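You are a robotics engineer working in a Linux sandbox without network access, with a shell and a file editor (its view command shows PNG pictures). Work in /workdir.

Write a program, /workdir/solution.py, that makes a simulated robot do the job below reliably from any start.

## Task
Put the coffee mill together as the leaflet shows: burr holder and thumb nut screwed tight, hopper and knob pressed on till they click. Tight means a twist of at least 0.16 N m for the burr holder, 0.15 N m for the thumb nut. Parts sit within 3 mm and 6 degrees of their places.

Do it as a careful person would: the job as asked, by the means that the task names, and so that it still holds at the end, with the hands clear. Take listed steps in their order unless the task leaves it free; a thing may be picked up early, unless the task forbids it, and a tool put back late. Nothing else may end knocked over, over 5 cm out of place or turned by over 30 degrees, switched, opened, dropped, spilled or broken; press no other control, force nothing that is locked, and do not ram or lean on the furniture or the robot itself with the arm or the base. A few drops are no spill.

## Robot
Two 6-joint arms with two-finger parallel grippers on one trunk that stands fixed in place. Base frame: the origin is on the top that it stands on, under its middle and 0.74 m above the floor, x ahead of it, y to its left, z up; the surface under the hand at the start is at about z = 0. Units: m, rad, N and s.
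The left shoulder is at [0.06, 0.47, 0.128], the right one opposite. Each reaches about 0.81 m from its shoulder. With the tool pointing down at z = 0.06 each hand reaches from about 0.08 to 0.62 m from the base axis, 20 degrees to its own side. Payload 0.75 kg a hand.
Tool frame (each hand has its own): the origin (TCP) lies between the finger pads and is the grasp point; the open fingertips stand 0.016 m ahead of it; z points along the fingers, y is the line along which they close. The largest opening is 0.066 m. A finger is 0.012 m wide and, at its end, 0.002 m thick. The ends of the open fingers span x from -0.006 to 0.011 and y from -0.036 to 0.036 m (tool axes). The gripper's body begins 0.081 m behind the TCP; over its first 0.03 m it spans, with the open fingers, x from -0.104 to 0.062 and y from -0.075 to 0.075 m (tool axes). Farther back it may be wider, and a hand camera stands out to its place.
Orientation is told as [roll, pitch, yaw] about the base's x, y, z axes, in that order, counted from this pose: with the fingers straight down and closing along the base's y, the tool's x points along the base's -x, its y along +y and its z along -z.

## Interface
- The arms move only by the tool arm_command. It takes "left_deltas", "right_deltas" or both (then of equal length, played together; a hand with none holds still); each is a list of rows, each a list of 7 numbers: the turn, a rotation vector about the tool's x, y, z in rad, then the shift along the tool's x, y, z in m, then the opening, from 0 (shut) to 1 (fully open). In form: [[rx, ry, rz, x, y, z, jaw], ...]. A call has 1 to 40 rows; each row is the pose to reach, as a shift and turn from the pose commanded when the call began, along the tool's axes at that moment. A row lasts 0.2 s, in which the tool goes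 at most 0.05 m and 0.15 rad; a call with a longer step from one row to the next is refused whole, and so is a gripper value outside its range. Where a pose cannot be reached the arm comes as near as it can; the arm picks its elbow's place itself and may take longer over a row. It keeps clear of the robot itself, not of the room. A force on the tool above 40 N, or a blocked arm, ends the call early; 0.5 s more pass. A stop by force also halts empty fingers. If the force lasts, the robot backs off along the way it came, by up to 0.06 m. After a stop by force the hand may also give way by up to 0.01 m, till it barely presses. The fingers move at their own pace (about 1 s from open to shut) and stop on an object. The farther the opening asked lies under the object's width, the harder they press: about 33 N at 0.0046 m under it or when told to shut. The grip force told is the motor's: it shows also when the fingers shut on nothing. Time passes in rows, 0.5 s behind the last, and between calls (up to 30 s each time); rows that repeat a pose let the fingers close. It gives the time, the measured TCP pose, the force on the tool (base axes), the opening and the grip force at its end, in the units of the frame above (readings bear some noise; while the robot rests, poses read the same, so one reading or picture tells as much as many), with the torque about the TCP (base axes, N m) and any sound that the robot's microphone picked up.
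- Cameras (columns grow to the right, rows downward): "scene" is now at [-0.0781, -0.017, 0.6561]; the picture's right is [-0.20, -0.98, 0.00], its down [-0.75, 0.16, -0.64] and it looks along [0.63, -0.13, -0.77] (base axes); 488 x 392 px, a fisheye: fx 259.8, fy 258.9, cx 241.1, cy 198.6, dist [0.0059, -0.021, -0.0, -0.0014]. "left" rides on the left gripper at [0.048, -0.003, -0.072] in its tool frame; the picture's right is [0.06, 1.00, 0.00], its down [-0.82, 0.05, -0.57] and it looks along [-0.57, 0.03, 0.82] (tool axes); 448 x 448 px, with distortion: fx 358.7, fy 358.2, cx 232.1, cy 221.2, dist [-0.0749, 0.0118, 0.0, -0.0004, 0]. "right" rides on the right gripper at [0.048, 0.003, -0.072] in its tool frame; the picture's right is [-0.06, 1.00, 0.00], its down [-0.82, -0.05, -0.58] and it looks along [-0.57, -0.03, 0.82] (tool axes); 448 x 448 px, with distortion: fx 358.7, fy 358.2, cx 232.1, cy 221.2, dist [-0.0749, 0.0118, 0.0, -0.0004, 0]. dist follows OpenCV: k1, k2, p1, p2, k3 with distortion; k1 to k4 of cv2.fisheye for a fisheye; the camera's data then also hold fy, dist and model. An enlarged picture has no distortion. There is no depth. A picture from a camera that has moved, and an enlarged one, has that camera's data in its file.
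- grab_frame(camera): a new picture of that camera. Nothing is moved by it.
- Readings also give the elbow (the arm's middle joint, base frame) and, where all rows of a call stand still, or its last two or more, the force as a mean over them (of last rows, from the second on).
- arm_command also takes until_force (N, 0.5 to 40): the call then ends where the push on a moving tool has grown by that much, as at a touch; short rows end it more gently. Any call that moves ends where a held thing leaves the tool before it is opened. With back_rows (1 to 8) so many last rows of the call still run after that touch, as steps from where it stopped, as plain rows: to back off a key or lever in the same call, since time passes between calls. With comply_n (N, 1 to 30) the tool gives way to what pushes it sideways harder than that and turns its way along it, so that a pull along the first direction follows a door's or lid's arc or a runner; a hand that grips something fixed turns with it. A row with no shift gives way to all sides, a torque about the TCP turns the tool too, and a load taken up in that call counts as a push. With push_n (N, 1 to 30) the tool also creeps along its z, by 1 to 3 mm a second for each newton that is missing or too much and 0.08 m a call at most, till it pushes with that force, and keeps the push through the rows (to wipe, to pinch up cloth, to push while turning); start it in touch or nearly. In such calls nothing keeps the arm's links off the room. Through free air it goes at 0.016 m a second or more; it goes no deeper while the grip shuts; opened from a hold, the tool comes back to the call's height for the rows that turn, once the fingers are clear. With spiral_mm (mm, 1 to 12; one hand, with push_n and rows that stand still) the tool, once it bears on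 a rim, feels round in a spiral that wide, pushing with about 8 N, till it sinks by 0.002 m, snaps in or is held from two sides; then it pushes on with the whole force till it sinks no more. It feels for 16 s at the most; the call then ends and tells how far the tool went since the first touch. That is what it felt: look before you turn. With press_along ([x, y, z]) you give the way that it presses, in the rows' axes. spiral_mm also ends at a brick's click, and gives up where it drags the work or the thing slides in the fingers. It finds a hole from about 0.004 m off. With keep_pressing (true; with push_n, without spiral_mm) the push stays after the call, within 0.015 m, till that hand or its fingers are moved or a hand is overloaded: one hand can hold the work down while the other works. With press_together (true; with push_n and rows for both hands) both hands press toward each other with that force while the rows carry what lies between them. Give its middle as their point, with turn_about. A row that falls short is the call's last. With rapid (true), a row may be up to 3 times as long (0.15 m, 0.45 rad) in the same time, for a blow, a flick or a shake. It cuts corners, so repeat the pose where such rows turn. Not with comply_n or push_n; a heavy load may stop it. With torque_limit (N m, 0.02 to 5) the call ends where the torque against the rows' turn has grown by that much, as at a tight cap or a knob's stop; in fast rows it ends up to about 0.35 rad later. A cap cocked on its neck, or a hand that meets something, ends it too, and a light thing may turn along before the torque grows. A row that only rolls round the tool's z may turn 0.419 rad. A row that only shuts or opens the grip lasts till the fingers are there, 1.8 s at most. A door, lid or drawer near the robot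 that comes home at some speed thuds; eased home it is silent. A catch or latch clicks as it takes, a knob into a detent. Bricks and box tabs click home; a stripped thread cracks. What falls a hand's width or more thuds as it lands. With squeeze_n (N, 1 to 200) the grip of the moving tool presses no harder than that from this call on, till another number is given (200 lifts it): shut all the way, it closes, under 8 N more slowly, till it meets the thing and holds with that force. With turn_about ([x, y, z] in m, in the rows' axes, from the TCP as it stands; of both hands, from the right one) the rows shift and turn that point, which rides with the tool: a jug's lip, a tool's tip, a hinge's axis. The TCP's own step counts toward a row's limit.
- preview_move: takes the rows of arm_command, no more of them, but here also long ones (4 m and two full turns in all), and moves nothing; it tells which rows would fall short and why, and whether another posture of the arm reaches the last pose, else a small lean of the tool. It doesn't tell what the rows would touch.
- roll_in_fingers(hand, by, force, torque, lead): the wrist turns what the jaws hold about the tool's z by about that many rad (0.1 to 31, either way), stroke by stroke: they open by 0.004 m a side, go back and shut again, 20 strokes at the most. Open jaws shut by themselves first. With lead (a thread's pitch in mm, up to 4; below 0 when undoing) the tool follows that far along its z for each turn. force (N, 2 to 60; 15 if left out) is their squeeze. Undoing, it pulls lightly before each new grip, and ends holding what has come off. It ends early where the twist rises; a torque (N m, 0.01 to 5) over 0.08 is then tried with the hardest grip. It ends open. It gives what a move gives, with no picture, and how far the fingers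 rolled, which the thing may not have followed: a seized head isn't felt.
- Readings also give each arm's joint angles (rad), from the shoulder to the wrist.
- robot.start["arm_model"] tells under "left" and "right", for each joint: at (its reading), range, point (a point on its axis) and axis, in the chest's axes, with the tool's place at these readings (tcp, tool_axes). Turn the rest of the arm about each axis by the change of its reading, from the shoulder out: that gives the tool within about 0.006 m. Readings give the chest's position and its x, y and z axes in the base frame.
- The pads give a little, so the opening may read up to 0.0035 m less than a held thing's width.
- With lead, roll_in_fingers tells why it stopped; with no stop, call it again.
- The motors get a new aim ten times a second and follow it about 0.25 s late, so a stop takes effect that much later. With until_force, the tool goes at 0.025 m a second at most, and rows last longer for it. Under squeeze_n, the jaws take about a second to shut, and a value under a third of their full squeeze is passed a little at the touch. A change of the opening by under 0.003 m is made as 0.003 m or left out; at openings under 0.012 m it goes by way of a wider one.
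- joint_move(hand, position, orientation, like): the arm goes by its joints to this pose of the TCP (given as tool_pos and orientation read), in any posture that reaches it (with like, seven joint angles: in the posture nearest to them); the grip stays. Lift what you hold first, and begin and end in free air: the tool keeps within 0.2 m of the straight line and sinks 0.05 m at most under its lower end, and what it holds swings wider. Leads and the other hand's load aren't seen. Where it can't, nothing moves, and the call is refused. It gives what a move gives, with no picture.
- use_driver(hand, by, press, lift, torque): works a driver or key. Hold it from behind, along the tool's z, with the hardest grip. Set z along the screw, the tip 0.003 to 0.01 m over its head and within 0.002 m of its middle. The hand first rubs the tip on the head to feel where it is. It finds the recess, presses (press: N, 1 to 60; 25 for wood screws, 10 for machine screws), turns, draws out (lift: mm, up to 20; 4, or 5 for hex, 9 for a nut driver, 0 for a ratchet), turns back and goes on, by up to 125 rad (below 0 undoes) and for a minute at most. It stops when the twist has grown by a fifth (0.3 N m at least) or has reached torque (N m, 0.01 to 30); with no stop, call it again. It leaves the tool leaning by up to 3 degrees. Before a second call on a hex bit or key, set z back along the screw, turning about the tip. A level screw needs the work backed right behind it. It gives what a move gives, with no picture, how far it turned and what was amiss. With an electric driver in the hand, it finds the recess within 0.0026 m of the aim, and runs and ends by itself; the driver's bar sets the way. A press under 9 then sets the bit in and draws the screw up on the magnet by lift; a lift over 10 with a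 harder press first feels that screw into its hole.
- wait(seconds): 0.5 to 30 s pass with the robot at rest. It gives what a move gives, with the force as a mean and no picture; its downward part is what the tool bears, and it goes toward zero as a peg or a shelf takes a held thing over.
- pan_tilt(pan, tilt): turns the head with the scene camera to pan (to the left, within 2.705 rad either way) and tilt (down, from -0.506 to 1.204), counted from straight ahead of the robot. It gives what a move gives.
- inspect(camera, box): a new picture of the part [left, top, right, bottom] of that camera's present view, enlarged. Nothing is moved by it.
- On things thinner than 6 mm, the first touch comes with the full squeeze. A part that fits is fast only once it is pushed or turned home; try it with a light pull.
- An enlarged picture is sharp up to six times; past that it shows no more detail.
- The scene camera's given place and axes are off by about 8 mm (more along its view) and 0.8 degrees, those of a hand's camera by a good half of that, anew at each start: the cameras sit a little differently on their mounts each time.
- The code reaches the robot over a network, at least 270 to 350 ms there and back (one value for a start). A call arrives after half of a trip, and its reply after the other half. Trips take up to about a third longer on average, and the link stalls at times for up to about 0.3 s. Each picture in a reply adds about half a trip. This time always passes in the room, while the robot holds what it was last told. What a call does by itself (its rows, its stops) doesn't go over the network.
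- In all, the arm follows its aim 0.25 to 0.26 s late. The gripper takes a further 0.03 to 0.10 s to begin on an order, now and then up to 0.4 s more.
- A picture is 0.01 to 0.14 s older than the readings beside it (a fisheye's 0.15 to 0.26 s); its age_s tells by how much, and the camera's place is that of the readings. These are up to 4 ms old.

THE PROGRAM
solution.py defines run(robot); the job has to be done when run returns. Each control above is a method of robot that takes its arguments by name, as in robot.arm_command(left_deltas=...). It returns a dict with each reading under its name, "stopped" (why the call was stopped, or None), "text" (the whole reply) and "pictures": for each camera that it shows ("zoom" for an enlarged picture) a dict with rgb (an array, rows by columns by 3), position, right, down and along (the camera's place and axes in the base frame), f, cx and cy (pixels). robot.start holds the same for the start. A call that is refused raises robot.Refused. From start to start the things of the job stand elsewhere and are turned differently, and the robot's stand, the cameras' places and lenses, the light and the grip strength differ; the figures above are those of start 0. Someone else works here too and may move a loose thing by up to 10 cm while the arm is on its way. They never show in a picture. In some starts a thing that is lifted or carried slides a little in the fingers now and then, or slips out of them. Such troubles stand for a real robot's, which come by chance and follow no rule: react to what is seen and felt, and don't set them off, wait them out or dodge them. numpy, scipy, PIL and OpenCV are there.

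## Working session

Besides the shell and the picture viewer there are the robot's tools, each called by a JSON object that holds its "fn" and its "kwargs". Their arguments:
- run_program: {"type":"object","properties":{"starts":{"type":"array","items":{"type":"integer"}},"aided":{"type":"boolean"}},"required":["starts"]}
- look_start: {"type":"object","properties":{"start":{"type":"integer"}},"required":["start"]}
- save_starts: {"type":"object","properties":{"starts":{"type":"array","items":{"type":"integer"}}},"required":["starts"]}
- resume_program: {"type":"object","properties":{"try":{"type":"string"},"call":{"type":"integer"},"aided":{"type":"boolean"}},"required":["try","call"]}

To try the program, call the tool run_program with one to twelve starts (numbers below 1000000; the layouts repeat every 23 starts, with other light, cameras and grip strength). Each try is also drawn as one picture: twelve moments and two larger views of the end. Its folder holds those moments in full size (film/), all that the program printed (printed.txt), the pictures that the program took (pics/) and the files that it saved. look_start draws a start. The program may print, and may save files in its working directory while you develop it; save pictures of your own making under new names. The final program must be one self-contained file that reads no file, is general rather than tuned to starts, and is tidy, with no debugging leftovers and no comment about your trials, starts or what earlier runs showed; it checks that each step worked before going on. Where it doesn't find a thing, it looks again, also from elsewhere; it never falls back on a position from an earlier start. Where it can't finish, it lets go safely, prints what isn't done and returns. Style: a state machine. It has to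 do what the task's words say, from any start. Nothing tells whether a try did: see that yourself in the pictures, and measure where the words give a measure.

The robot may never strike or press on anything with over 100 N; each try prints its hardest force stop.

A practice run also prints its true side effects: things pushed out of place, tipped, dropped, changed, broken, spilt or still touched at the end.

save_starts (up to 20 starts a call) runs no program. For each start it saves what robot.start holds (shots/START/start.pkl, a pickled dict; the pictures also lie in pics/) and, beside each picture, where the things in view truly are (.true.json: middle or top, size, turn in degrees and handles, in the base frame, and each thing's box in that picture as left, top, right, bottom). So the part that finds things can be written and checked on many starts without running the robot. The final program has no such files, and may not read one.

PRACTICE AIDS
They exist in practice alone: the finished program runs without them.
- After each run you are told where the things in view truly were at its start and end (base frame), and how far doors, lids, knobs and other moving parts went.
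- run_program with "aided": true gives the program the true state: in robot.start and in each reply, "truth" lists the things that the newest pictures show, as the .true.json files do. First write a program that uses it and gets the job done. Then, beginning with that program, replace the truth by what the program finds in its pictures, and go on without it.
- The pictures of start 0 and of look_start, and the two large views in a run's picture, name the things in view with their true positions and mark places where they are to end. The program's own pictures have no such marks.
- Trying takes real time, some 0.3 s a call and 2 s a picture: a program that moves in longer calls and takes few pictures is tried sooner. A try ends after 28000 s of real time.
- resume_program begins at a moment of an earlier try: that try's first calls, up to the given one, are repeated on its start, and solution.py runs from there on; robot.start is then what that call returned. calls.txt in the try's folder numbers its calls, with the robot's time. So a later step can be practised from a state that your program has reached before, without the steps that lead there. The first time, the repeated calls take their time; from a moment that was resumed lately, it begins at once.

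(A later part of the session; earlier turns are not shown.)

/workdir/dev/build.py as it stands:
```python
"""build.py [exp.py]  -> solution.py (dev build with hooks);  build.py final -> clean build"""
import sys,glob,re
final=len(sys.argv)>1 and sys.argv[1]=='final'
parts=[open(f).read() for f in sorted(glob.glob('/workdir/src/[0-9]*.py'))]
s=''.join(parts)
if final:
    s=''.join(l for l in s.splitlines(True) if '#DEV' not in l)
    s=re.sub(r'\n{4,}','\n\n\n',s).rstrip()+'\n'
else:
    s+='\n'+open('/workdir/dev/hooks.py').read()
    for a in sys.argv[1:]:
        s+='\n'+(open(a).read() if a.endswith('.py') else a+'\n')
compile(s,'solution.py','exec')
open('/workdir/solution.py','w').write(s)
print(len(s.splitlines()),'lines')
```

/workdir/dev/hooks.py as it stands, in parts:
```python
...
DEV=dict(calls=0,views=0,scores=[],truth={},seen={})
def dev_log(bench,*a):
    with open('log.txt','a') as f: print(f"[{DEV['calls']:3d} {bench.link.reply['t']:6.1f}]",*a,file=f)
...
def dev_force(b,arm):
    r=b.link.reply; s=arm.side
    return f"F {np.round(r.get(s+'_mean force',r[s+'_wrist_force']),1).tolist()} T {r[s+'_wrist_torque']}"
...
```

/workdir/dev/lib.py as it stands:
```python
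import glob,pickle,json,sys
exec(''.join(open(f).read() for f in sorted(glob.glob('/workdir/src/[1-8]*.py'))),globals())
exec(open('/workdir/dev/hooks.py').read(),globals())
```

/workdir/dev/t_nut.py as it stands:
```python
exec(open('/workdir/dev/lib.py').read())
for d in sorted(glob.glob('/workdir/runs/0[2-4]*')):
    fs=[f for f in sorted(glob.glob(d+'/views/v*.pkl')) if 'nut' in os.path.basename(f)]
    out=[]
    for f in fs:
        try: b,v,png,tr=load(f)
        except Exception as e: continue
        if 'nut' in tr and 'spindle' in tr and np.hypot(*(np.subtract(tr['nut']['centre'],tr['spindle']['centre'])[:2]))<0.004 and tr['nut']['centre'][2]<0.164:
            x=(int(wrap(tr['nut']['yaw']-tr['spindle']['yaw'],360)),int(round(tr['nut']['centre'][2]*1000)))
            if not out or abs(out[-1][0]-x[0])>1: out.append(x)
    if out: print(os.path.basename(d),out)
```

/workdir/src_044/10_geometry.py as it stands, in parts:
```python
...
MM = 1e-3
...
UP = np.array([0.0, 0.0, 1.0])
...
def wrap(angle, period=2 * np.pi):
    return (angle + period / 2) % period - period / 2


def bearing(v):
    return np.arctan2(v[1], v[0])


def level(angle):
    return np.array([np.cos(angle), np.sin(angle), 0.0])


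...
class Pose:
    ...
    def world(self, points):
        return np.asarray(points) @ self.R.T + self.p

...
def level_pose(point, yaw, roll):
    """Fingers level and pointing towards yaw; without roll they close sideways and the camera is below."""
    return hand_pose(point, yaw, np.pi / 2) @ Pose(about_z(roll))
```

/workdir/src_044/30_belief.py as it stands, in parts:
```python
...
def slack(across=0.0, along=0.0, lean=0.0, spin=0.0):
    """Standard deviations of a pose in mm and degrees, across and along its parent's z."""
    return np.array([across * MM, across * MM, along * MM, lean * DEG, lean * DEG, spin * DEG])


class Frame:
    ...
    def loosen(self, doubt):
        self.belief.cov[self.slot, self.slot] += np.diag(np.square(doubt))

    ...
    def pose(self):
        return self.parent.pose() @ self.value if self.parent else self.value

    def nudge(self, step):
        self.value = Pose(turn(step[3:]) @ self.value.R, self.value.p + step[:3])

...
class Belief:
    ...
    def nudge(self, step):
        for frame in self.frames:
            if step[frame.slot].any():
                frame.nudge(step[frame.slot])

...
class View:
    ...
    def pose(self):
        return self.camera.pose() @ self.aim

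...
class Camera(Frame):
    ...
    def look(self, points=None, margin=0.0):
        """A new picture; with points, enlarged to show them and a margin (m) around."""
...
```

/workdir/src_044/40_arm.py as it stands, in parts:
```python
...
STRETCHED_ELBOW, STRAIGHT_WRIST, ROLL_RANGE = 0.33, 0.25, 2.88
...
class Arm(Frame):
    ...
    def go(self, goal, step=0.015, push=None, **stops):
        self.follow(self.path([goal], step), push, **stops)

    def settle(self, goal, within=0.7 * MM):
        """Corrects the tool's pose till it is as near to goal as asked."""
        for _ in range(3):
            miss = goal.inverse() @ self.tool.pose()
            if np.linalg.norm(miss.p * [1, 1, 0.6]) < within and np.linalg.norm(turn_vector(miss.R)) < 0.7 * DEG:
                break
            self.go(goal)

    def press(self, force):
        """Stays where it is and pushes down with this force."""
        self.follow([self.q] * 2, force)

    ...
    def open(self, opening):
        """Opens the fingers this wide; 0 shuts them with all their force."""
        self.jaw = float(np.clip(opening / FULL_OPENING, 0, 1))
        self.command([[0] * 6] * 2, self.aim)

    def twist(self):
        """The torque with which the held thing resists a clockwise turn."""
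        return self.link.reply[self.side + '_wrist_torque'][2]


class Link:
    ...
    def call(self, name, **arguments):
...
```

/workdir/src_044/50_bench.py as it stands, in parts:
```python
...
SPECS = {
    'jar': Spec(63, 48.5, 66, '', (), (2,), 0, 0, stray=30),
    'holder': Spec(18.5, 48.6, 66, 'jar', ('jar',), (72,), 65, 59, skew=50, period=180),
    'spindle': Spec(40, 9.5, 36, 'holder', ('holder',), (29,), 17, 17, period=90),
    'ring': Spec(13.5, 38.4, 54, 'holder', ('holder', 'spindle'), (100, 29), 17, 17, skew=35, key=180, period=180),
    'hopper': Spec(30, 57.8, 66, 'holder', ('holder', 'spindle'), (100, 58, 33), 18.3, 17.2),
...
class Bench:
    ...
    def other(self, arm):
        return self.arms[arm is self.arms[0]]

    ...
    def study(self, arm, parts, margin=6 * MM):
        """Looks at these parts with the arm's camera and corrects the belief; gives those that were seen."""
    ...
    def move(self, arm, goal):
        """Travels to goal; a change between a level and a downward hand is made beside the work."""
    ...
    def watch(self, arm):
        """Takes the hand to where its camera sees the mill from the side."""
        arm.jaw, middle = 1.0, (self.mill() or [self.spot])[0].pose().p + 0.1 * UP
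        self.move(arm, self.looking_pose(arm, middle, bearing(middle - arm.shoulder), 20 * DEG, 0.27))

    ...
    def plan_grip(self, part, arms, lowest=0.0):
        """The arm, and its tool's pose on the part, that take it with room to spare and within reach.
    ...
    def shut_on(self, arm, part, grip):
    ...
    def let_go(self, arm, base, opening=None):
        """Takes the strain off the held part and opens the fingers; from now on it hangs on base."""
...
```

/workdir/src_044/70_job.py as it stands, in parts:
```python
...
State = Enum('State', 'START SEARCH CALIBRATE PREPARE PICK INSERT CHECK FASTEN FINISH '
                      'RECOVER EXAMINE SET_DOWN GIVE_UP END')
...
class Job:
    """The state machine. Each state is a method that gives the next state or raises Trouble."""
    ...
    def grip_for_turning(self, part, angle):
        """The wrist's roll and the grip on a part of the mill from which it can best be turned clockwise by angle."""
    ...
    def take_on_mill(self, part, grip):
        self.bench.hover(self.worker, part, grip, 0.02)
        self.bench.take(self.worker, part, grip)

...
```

```bash
cd /workdir
cat > dev/x_nut3.py <<'EOF'
SPECS['nut'].marks=('holder','spindle')
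def _prepare(self):
    bench=self.bench
    self.to_do=[self.parts['nut']]; part=self.part
    self.worker, self.grip = bench.plan_grip(part, [self.worker] if part.parent else bench.arms)
    self.helper, self.fastened = bench.other(self.worker), False
    bench.watch(self.helper)
    return State.PICK
Job.prepare=_prepare
def _fasten(self):
    bench,arm,part,h=self.bench,self.worker,self.part,self.helper
    sp=self.parts['spindle']; out=bearing(h.shoulder-sp.pose().p)
    def at(short): return level_pose(sp.pose().world(43*MM*UP)+(short+6*MM)*level(out),out+np.pi,0)
    def ns():
        h.camera.look(); t=DEV['truth']; return t['nut']['yaw']-t['spindle']['yaw']
    st=dict(last=ns(),total=0.0,rolled=0)
    dev_log(bench,'PROBE placed',st['last'],DEV['truth']['nut'],DEV['truth']['spindle'])
    def note(tag,expect=0.0):
        T=arm.twist(); F=dev_force(bench,arm); a=ns(); t=DEV['truth']
        st['total']+=expect+wrap(st['last']-a-expect,360); st['last']=a
        dev_log(bench,'PROBE',tag,f"rolled {np.degrees(arm.rolled):.1f} T {T:.2f} over6 {st['total']-2160:.0f} spindle {t['spindle']['yaw']:.0f} tilt {t['spindle']['tilt']} nut {t['nut']['centre']} sp {t['spindle']['centre']}",F,dev_force(bench,h))
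    try:
        h.jaw=40/66; bench.move(h,at(0.06)); bench.study(h,[sp,part])
        for s in (0.04,0.025): h.go(at(s)); bench.study(h,[sp,part])
        h.go(at(0),step=0.008); bench.study(h,[sp,part]); h.settle(at(0),0.5*MM); h.open(0)
        dev_log(bench,'helper width',h.width)
        sp.loosen(slack(0.5,0.5,1.5,10)); self.look()
        self.take_on_mill(part, self.grip_for_turning(part, 2 * ROLL_RANGE)[1]); note('gripped')
        for k in range(10):
            arm.press(2); before=arm.rolled; t0=st['total']; high=0
            room=ROLL_RANGE-0.1-before; fast=min(room,np.radians(2160-90-st['total']))
            if fast>0.1:
                arm.roll(fast,0.3,0.12); note('stroke',np.degrees(arm.rolled-before))
            while arm.rolled<ROLL_RANGE-0.15 and st['total']>2160-100:
                t1=st['total']; arm.roll(0.08,0.03); note('step')
                high=high+1 if st['total']-t1<1.5 else 0
                if high>=6: raise StopIteration
            turned=np.radians(st['total']-t0)
            part.nudge([0,0,-turned/2/np.pi*MM,0,0,-turned]); part.loosen(slack(spin=2)); sp.loosen(slack(0,0,.5,3))
            bench.let_go(arm, part.base, 36 * MM)
            roll, grip = self.grip_for_turning(part, 2 * ROLL_RANGE)
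            arm.roll(roll - arm.rolled); self.look(); bench.shut_on(arm, part, grip); note('regrip')
    except Trouble as t: print(t)
    raise StopIteration
Job.fasten=_fasten
EOF
python3 dev/build.py dev/x_nut3.py "MOST_SETBACKS=2" "DEV['resume']=('042_start2',176,'PREPARE')"
```

```text
2118 lines
```

{"fn": "resume_program", "kwargs": {"try": "042_start2", "call": 176, "aided": true}}

```text
start 2: the program ran to its end; ended at 717 s after 193 calls; force stops 0; side effects: mill spindle is still touched; mill nut is still touched; picture: runs/047_start2/film.png
truly, at the start (base frame, m): coffee mill jar middle [0.295, -0.132, 0.036], turned 67.0 degrees; mill spindle middle [0.403, -0.272, 0.045], turned 73.0 degrees; ring burr middle [0.372, 0.181, 0.015], turned 142.0 degrees; mill crank middle [0.305, -0.294, 0.017], turned -103.0 degrees; burr holder middle [0.323, 0.071, 0.019], turned 112.0 degrees; mill hopper middle [0.373, -0.357, 0.029], turned 73.0 degrees; thumb nut middle [0.407, 0.102, 0.013], turned 112.0 degrees; crank knob middle [0.286, 0.153, 0.021], turned 112.0 degrees; dish tray middle [0.346, 0.125, 0.006], turned -68.0 degrees; dish tray middle [0.345, -0.306, 0.006], turned -107.0 degrees; leaflet middle [0.592, -0.2, 0.133], turned -86.0 degrees
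truly, at the end (base frame, m): coffee mill jar middle [0.161, 0.002, 0.036], turned 4.0 degrees; mill spindle middle [0.162, 0.002, 0.119], turned 0.0 degrees; mill crank middle [0.305, -0.294, 0.017], turned -103.0 degrees; burr holder middle [0.161, 0.002, 0.074], turned -40.0 degrees; mill hopper middle [0.373, -0.357, 0.029], turned 73.0 degrees; thumb nut middle [0.162, 0.002, 0.157], turned 137.0 degrees; crank knob middle [0.286, 0.153, 0.021], turned 112.0 degrees; dish tray middle [0.346, 0.125, 0.006], turned -68.0 degrees; dish tray middle [0.345, -0.306, 0.006], turned -107.0 degrees
```

```bash
cd /workdir; grep -v "^\[.*\]     v" runs/047_start2/log.txt | cut -c1-240
```

```text
[176  404.1] STATE PREPARE ring right cpu 1
[176  404.1] travel right 2 5.0 [116.9, -161.7, 156.1] lean [6.8, 32.1] yaw -101.9
[177  414.3] STATE PICK nut left cpu 1
[177  414.3] travel left 1 5.0 [405.8, 98.8, 79.9] lean [12.8, -7.4] yaw 149.9
[179  418.9] travel left 1 5.0 [405.8, 98.9, 79.8] lean [12.8, -7.5] yaw 149.8
[185  428.3] miss grip left [-0.31 -0.1  -0.06] [-0.08  0.01  0.01] F [1.2, -1.3, 0.0] T [0.15, 0.09, 0.01]
[186  429.9] width nut 0.0228 28.4
[187  429.9] STATE INSERT nut left cpu 2
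[188  432.6] travel left 1 0.1 [157.3, 1.6, 193.9] lean [15.4, 1.3] yaw -174.7
[197  447.5] line_up 86 [-1.1, -0.2, 86.9] lean [0.2, 0.0] yaw 15.2 want 15
[202  455.0] line_up 86 [0.3, -0.1, 85.0] lean [-0.0, -2.4] yaw 15.7 want 15
[205  459.6] line_up 86 [-0.4, -0.2, 86.9] lean [-0.0, 0.2] yaw 14.8 want 15
[207  463.4] lower 80.8 [-1.3, -0.2, 80.9] lean [0.3, 0.2] yaw 15.3 F [0.5, 0.5, -1.1] T [-0.07, 0.05, -0.01]
[209  466.1] lower 75.5 [-0.3, 0.2, 76.1] lean [-0.0, 0.1] yaw 15.3 F [0.5, 0.2, 0.4] T [-0.08, 0.03, -0.01]
[212  472.4] STATE CHECK nut left cpu 8
[214  472.4] SEATING nut False [0.2, 0.4, 75.6] lean [0.5, 1.2] yaw 15.2
[214  472.4] STATE FASTEN nut left cpu 10
[215  472.4] PROBE placed 125.0 {'name': 'thumb nut', 'centre': [0.162, 0.002, 0.161], 'size': [0.024, 0.024, 0.018], 'yaw': 147.0, 'tilt': 0, 'foot_top_z': [0.152, 0.17]} {'name': 'mill spindle', 'centre': [0.162, 0.002, 0.118], 'size': [0
[215  472.4] travel right 1 5.0 [233.6, -263.2, 220.0] lean [21.1, 25.2] yaw -130.0
[217  483.1] travel right 6 -11.4 [147.4, -64.4, 119.0] lean [12.1, 56.0] yaw -102.2
[229  503.4] helper width 0.0095
[231  503.4] travel left 1 2.6 [161.6, 0.7, 206.7] lean [0.0, -0.0] yaw -92.7
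[237  517.1] miss grip left [0.29 0.08 0.92] [-0.23 -0.12  0.11] F [0.3, -2.5, 0.7] T [0.03, -0.02, -0.01]
[238  518.7] width nut 0.0224 27.7
[239  518.7] PROBE gripped rolled -161.3 T 0.03 over6 -2159 spindle 23 tilt 0 nut [0.162, 0.002, 0.162] sp [0.162, 0.002, 0.118] F [0.4, -3.0, 1.0] T [0.07, 0.05, 0.03] F [0.0, 0.5, -0.0] T [0.02, -0.02, -0.01]
[243  527.0] PROBE stroke rolled 158.8 T 0.08 over6 -1839 spindle 23 tilt 0 nut [0.162, 0.002, 0.161] sp [0.162, 0.002, 0.118] F [0.8, -4.1, 1.6] T [-0.05, 0.03, 0.08] F [0.0, 0.7, -1.3] T [0.04, -0.03, -0.03]
[249  535.8] miss grip left [-0.29  0.21  0.42] [-0.09 -0.18 -0.1 ] F [-0.6, 1.9, -0.5] T [-0.06, 0.02, -0.01]
[250  540.5] width nut 0.0228 28.2
[251  540.5] PROBE regrip rolled -161.1 T -0.01 over6 -1840 spindle 23 tilt 1 nut [0.162, 0.002, 0.161] sp [0.162, 0.002, 0.119] F [0.1, 1.5, 0.2] T [-0.06, -0.02, -0.01] F [0.2, -0.3, -0.0] T [-0.01, -0.03, 0.02]
[255  548.6] PROBE stroke rolled 159.0 T 0.01 over6 -1519 spindle 23 tilt 1 nut [0.162, 0.002, 0.161] sp [0.162, 0.002, 0.119] F [-0.6, 0.4, -0.3] T [-0.12, -0.03, 0.01] F [0.1, 1.3, -0.7] T [0.08, -0.01, -0.08]
[264  565.5] miss grip left [ 0.54  0.17 -0.16] [ 0.05 -0.19  0.09] F [0.8, -3.6, 0.6] T [0.15, 0.03, 0.0]
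[265  567.1] width nut 0.0228 27.8
[266  567.1] PROBE regrip rolled -163.4 T -0.02 over6 -1518 spindle 24 tilt 0 nut [0.162, 0.002, 0.161] sp [0.162, 0.002, 0.119] F [0.3, -2.0, 0.3] T [-0.02, -0.03, -0.02] F [0.1, 0.5, -0.1] T [-0.05, 0.02, -0.01]
[270  575.4] PROBE stroke rolled 159.1 T 0.05 over6 -1196 spindle 24 tilt 0 nut [0.162, 0.002, 0.16] sp [0.162, 0.002, 0.119] F [-0.2, -0.4, -0.7] T [0.02, 0.08, 0.05] F [-0.6, 0.9, -0.3] T [-0.04, 0.0, -0.02]
[277  588.4] miss grip left [ 0.49 -0.19 -0.31] [ 0.03 -0.27  0.02] F [-0.8, -1.0, -1.1] T [-0.05, -0.05, -0.01]
[278  589.8] width nut 0.0224 28.1
[279  589.8] PROBE regrip rolled -162.9 T 0.02 over6 -1195 spindle 25 tilt 0 nut [0.162, 0.002, 0.161] sp [0.162, 0.002, 0.12] F [0.2, -1.2, -0.2] T [-0.03, -0.02, 0.02] F [-0.3, 0.1, -0.0] T [-0.05, 0.03, -0.06]
[283  598.2] PROBE stroke rolled 159.0 T 0.04 over6 -874 spindle 25 tilt 0 nut [0.162, 0.002, 0.16] sp [0.162, 0.002, 0.12] F [-0.3, -1.4, 2.0] T [0.15, 0.05, 0.04] F [0.2, -0.4, -1.8] T [-0.04, -0.01, -0.01]
[290  611.5] miss grip left [ 0.01 -0.27  0.76] [-0.12 -0.1   0.05] F [0.1, 0.2, -0.3] T [-0.07, -0.01, 0.03]
[291  613.0] width nut 0.0224 28.3
[292  613.0] PROBE regrip rolled -163.0 T 0.00 over6 -873 spindle 26 tilt 0 nut [0.162, 0.002, 0.16] sp [0.162, 0.002, 0.12] F [0.1, 1.2, -0.1] T [-0.02, -0.04, 0.0] F [0.2, -0.6, -0.3] T [-0.03, -0.02, 0.01]
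[296  621.4] PROBE stroke rolled 159.0 T 0.03 over6 -551 spindle 26 tilt 0 nut [0.162, 0.002, 0.159] sp [0.162, 0.002, 0.12] F [0.0, -0.8, 2.5] T [0.15, 0.03, 0.03] F [0.0, -0.5, -0.8] T [0.06, -0.04, -0.05]
[303  634.7] miss grip left [0.12 0.41 0.57] [-0.01  0.1  -0.09] F [-1.4, 3.5, -1.8] T [-0.06, -0.03, -0.05]
[304  636.2] width nut 0.0228 27.6
[305  636.2] PROBE regrip rolled -161.8 T 0.03 over6 -552 spindle 26 tilt 0 nut [0.162, 0.002, 0.159] sp [0.162, 0.002, 0.12] F [-0.0, 0.7, 0.0] T [-0.03, -0.02, 0.03] F [0.2, -0.4, -0.3] T [0.0, -0.02, 0.02]
[309  644.4] PROBE stroke rolled 159.0 T 0.06 over6 -231 spindle 26 tilt 0 nut [0.162, 0.002, 0.159] sp [0.162, 0.002, 0.121] F [-0.3, 1.4, 0.2] T [-0.13, 0.12, 0.06] F [0.4, 1.0, -0.8] T [0.07, -0.05, -0.02]
[316  657.5] miss grip left [ 0.2  -0.47  0.37] [-0.16 -0.13 -0.01] F [0.0, -3.2, 0.3] T [0.07, 0.01, 0.0]
[317  658.9] width nut 0.0228 27.8
[318  658.9] PROBE regrip rolled -162.2 T 0.00 over6 -230 spindle 27 tilt 0 nut [0.162, 0.002, 0.159] sp [0.162, 0.002, 0.12] F [0.3, -3.0, 1.3] T [0.11, -0.03, 0.0] F [-0.2, 0.2, -1.0] T [0.0, -0.01, -0.02]
[321  664.1] PROBE stroke rolled -22.4 T 0.00 over6 -90 spindle 27 tilt 0 nut [0.162, 0.002, 0.158] sp [0.162, 0.002, 0.12] F [-1.5, 3.1, -1.2] T [-0.12, 0.08, 0.0] F [-0.4, -1.2, -0.7] T [0.03, -0.01, -0.02]
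[323  666.3] PROBE step rolled -17.9 T 0.03 over6 -86 spindle 27 tilt 0 nut [0.162, 0.002, 0.158] sp [0.162, 0.002, 0.12] F [-0.1, -3.6, 3.6] T [0.12, 0.13, 0.03] F [0.5, -0.6, -3.0] T [0.06, -0.06, -0.05]
[325  668.5] PROBE step rolled -13.3 T 0.05 over6 -81 spindle 27 tilt 0 nut [0.162, 0.002, 0.158] sp [0.162, 0.002, 0.12] F [0.0, -3.5, 4.5] T [0.09, 0.09, 0.05] F [1.4, -1.3, -2.3] T [0.1, -0.03, -0.01]
[327  670.6] PROBE step rolled -8.8 T 0.02 over6 -77 spindle 27 tilt 0 nut [0.162, 0.002, 0.158] sp [0.162, 0.002, 0.12] F [-0.7, -1.2, 2.6] T [-0.04, 0.09, 0.02] F [0.3, 1.1, -2.0] T [0.01, -0.03, -0.04]
[329  672.8] PROBE step rolled -4.1 T 0.05 over6 -72 spindle 27 tilt 0 nut [0.162, 0.002, 0.157] sp [0.162, 0.002, 0.12] F [0.6, -3.8, 4.0] T [0.12, 0.13, 0.05] F [0.1, 0.6, -1.7] T [0.11, -0.02, -0.01]
[331  674.9] PROBE step rolled 0.4 T 0.00 over6 -68 spindle 27 tilt 0 nut [0.162, 0.002, 0.157] sp [0.162, 0.002, 0.119] F [0.3, -2.7, 1.6] T [0.11, 0.08, 0.0] F [-0.7, 0.9, -1.9] T [0.01, -0.06, -0.01]
[333  677.1] PROBE step rolled 5.1 T 0.08 over6 -63 spindle 27 tilt 0 nut [0.162, 0.002, 0.157] sp [0.162, 0.002, 0.119] F [0.1, 0.3, 0.8] T [0.0, 0.03, 0.08] F [-1.0, 0.2, -1.3] T [-0.01, -0.03, -0.01]
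[335  679.3] PROBE step rolled 9.4 T 0.03 over6 -59 spindle 27 tilt 0 nut [0.162, 0.002, 0.157] sp [0.162, 0.002, 0.119] F [-0.4, -3.8, 2.5] T [0.03, 0.07, 0.03] F [-0.4, 0.7, -2.3] T [0.03, -0.02, -0.02]
[337  681.5] PROBE step rolled 14.1 T 0.00 over6 -54 spindle 27 tilt 0 nut [0.162, 0.002, 0.157] sp [0.162, 0.002, 0.119] F [-0.1, -0.3, 0.5] T [0.01, 0.06, 0.0] F [-0.6, 0.0, -1.5] T [-0.02, -0.04, -0.03]
[339  683.6] PROBE step rolled 18.7 T 0.07 over6 -49 spindle 27 tilt 0 nut [0.162, 0.002, 0.157] sp [0.162, 0.002, 0.119] F [0.0, -0.4, 0.7] T [-0.02, 0.06, 0.07] F [0.7, 0.7, -1.2] T [-0.05, 0.0, -0.01]
[341  685.8] PROBE step rolled 23.2 T 0.01 over6 -45 spindle 27 tilt 0 nut [0.162, 0.002, 0.157] sp [0.162, 0.002, 0.119] F [-1.3, -1.1, 0.6] T [-0.01, 0.03, 0.01] F [0.6, -0.2, -1.3] T [-0.05, 0.0, 0.0]
[343  687.9] PROBE step rolled 28.0 T 0.00 over6 -40 spindle 27 tilt 0 nut [0.162, 0.002, 0.157] sp [0.162, 0.002, 0.119] F [0.0, -1.2, 0.3] T [0.03, 0.05, 0.0] F [0.6, 1.4, -1.9] T [0.0, -0.03, -0.01]
[345  690.0] PROBE step rolled 32.7 T 0.03 over6 -36 spindle 27 tilt 0 nut [0.162, 0.002, 0.157] sp [0.162, 0.002, 0.119] F [0.2, -0.6, 1.8] T [0.03, 0.08, 0.03] F [0.2, 0.7, -1.5] T [-0.03, 0.03, 0.0]
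[347  692.2] PROBE step rolled 36.9 T 0.02 over6 -31 spindle 27 tilt 0 nut [0.162, 0.002, 0.157] sp [0.162, 0.002, 0.119] F [0.9, -3.8, 2.9] T [0.06, 0.07, 0.02] F [-0.3, 0.1, -2.0] T [-0.04, -0.02, -0.03]
[349  694.3] PROBE step rolled 41.4 T 0.03 over6 -27 spindle 27 tilt 0 nut [0.162, 0.002, 0.157] sp [0.162, 0.002, 0.119] F [0.9, -2.3, 2.4] T [0.04, 0.07, 0.03] F [0.2, 0.5, -1.6] T [-0.06, 0.01, 0.01]
[351  696.5] PROBE step rolled 45.9 T 0.09 over6 -22 spindle 27 tilt 0 nut [0.162, 0.002, 0.157] sp [0.162, 0.002, 0.119] F [-0.7, 2.0, -0.2] T [-0.11, 0.04, 0.09] F [0.2, -0.4, -1.2] T [-0.07, -0.03, -0.03]
[353  698.5] PROBE step rolled 50.2 T 0.11 over6 -18 spindle 27 tilt 0 nut [0.162, 0.002, 0.157] sp [0.162, 0.002, 0.119] F [0.9, -3.4, 2.7] T [0.07, 0.05, 0.11] F [-0.4, 1.5, -1.1] T [-0.02, 0.0, -0.11]
[355  700.9] PROBE step rolled 55.4 T 0.07 over6 -16 spindle 27 tilt 0 nut [0.162, 0.002, 0.157] sp [0.162, 0.002, 0.119] F [0.0, -1.7, 1.8] T [0.01, 0.05, 0.07] F [-0.8, 0.6, -1.9] T [0.0, -0.03, -0.08]
[357  703.0] PROBE step rolled 59.4 T 0.13 over6 -12 spindle 27 tilt 0 nut [0.162, 0.002, 0.157] sp [0.162, 0.002, 0.119] F [-0.1, 0.9, 0.7] T [0.01, 0.02, 0.13] F [0.1, -0.1, -1.0] T [-0.05, -0.02, -0.11]
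[359  705.2] PROBE step rolled 64.0 T 0.14 over6 -12 spindle 23 tilt 0 nut [0.162, 0.002, 0.157] sp [0.162, 0.002, 0.119] F [0.3, 1.0, 0.5] T [-0.02, 0.02, 0.14] F [0.4, -0.1, -1.3] T [-0.03, 0.0, -0.1]
[361  707.3] PROBE step rolled 68.7 T 0.12 over6 -12 spindle 18 tilt 0 nut [0.162, 0.002, 0.157] sp [0.162, 0.002, 0.119] F [0.6, 2.3, -0.9] T [-0.05, 0.02, 0.12] F [-0.3, 0.4, -1.3] T [-0.06, -0.04, -0.13]
[363  709.6] PROBE step rolled 73.3 T 0.11 over6 -13 spindle 13 tilt 0 nut [0.162, 0.002, 0.157] sp [0.162, 0.002, 0.119] F [-0.3, 1.5, 0.1] T [-0.01, 0.03, 0.11] F [-0.1, 0.6, -1.4] T [-0.04, 0.0, -0.08]
[365  711.7] PROBE step rolled 78.4 T 0.06 over6 -13 spindle 8 tilt 0 nut [0.162, 0.002, 0.157] sp [0.162, 0.002, 0.119] F [0.0, 1.9, 0.1] T [-0.04, 0.02, 0.06] F [-0.8, -0.7, -1.4] T [0.0, -0.01, -0.04]
[367  713.9] PROBE step rolled 82.4 T 0.09 over6 -13 spindle 4 tilt 0 nut [0.162, 0.002, 0.157] sp [0.162, 0.002, 0.119] F [0.5, -3.5, 1.2] T [0.08, 0.08, 0.09] F [-1.1, 1.1, -2.1] T [0.02, -0.02, -0.08]
[369  716.1] PROBE step rolled 86.9 T 0.16 over6 -12 spindle 0 tilt 0 nut [0.162, 0.002, 0.157] sp [0.162, 0.002, 0.119] F [0.5, 1.6, 0.1] T [0.0, 0.06, 0.16] F [0.1, 0.2, -0.6] T [-0.03, -0.01, -0.13]
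```

```bash
cd /workdir
cat > dev/x_nut4.py <<'EOF'
_prep=Job.prepare
def _prepare(self):
    self.to_do=[p for p in self.to_do if p.name!='ring']
    return _prep(self)
Job.prepare=_prepare
def _screw(self):
    bench,arm,part,h=self.bench,self.worker,self.part,self.helper
    sp=self.parts['spindle']
    def ns():
        h.camera.look(); t=DEV['truth']; return t['nut']['yaw']-t['spindle']['yaw']
    st=dict(last=ns(),total=0.0)
    dev_log(bench,'PROBE placed',st['last'],DEV['truth']['nut']['centre'])
    def note(tag,expect=0.0):
        T=[arm.twist()]
        if tag in('cw','ccw'):
            self.link.call('wait',seconds=0.5); T.append(arm.twist())
        a=ns(); t=DEV['truth']
        st['total']+=expect+wrap(st['last']-a-expect,360); st['last']=a; st['cs']=wrap(t['crank']['yaw']-t['spindle']['yaw'],90)
        dev_log(bench,'PROBE',tag,f"rolled {np.degrees(arm.rolled):.1f} T {np.mean(T):.3f} {T} over6 {st['total']-2160:.0f} n-c {wrap(t['nut']['yaw']-t['crank']['yaw'],30):.0f} c-s {st['cs']:.0f} crank {t['crank']['yaw']:.0f} tilt {t['crank']['tilt']} nut {t['nut']['centre'][2]} sp {t['spindle']['centre'][2]}")
    def regrip(t0,angle):
        turned=np.radians(st['total']-t0)
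        part.nudge([0,0,-turned/2/np.pi*MM,0,0,-turned]); part.loosen(slack(spin=2)); sp.loosen(slack(0,0,.5,3)); self.parts['jar'].loosen(slack(1))
        bench.let_go(arm, part.base, 36 * MM)
        roll, grip = self.grip_for_turning(part, angle)
        arm.roll(roll - arm.rolled); self.look(); bench.shut_on(arm, part, grip); note('regrip')
    try:
        self.take_on_mill(part, self.grip_for_turning(part, 2 * ROLL_RANGE)[1]); note('gripped')
        while st['total']<2160-125:
            arm.press(2); before=arm.rolled; t0=st['total']
            arm.roll(min(ROLL_RANGE-0.1-before,np.radians(2160-115-st['total'])),0.3,0.18); note('stroke',np.degrees(arm.rolled-before))
            regrip(t0,2*ROLL_RANGE if st['total']<2160-125 else 5.0)
        arm.press(2)
        for mark in (-40,5,35,58,200):
            stuck=0
            while st['total']-2160<mark and stuck<10 and arm.rolled<ROLL_RANGE:
                t1=st['total']; arm.roll(0.1 if mark==-40 else 0.05,0.025); note('cw'); stuck=stuck+1 if st['total']-t1<1 and arm.twist()>0.15 else 0
            if mark==200 or stuck>=10: break
            t1=st['total']
            for k in range(16):
                arm.roll(-0.045,0.025); note('ccw')
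                if st['total']<t1-4 or arm.twist()<-0.3: break
    except Trouble as t: print(t)
    raise StopIteration
Job.screw=_screw
EOF
python3 dev/build.py dev/x_nut4.py "MOST_SETBACKS=4" "DEV['resume']=('042_start2',176,'PREPARE')"
```

```text
2117 lines
```

{"fn": "resume_program", "kwargs": {"try": "042_start2", "call": 176, "aided": true}}

```text
start 2: the program ran to its end; ended at 1486 s after 731 calls; force stops 0; side effects: mill nut is still touched; picture: runs/048_start2/film.png
truly, at the start (base frame, m): coffee mill jar middle [0.295, -0.132, 0.036], turned 67.0 degrees; mill spindle middle [0.403, -0.272, 0.045], turned 73.0 degrees; ring burr middle [0.372, 0.181, 0.015], turned 142.0 degrees; mill crank middle [0.305, -0.294, 0.017], turned -103.0 degrees; burr holder middle [0.323, 0.071, 0.019], turned 112.0 degrees; mill hopper middle [0.373, -0.357, 0.029], turned 73.0 degrees; thumb nut middle [0.407, 0.102, 0.013], turned 112.0 degrees; crank knob middle [0.286, 0.153, 0.021], turned 112.0 degrees; dish tray middle [0.346, 0.125, 0.006], turned -68.0 degrees; dish tray middle [0.345, -0.306, 0.006], turned -107.0 degrees; leaflet middle [0.592, -0.2, 0.133], turned -86.0 degrees
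truly, at the end (base frame, m): coffee mill jar middle [0.157, 0.001, 0.039], turned 10.0 degrees; mill spindle middle [0.148, 0.002, 0.12], turned 77.0 degrees; mill crank middle [0.139, -0.039, 0.149], turned -97.0 degrees; burr holder middle [0.153, 0.002, 0.076], turned -35.0 degrees; mill hopper middle [0.151, 0.002, 0.104], turned 74.0 degrees; thumb nut middle [0.144, 0.002, 0.158], turned 53.0 degrees; crank knob middle [0.286, 0.153, 0.021], turned 112.0 degrees; dish tray middle [0.346, 0.125, 0.006], turned -68.0 degrees; dish tray middle [0.345, -0.306, 0.006], turned -107.0 degrees
the nut has left the left hand
```

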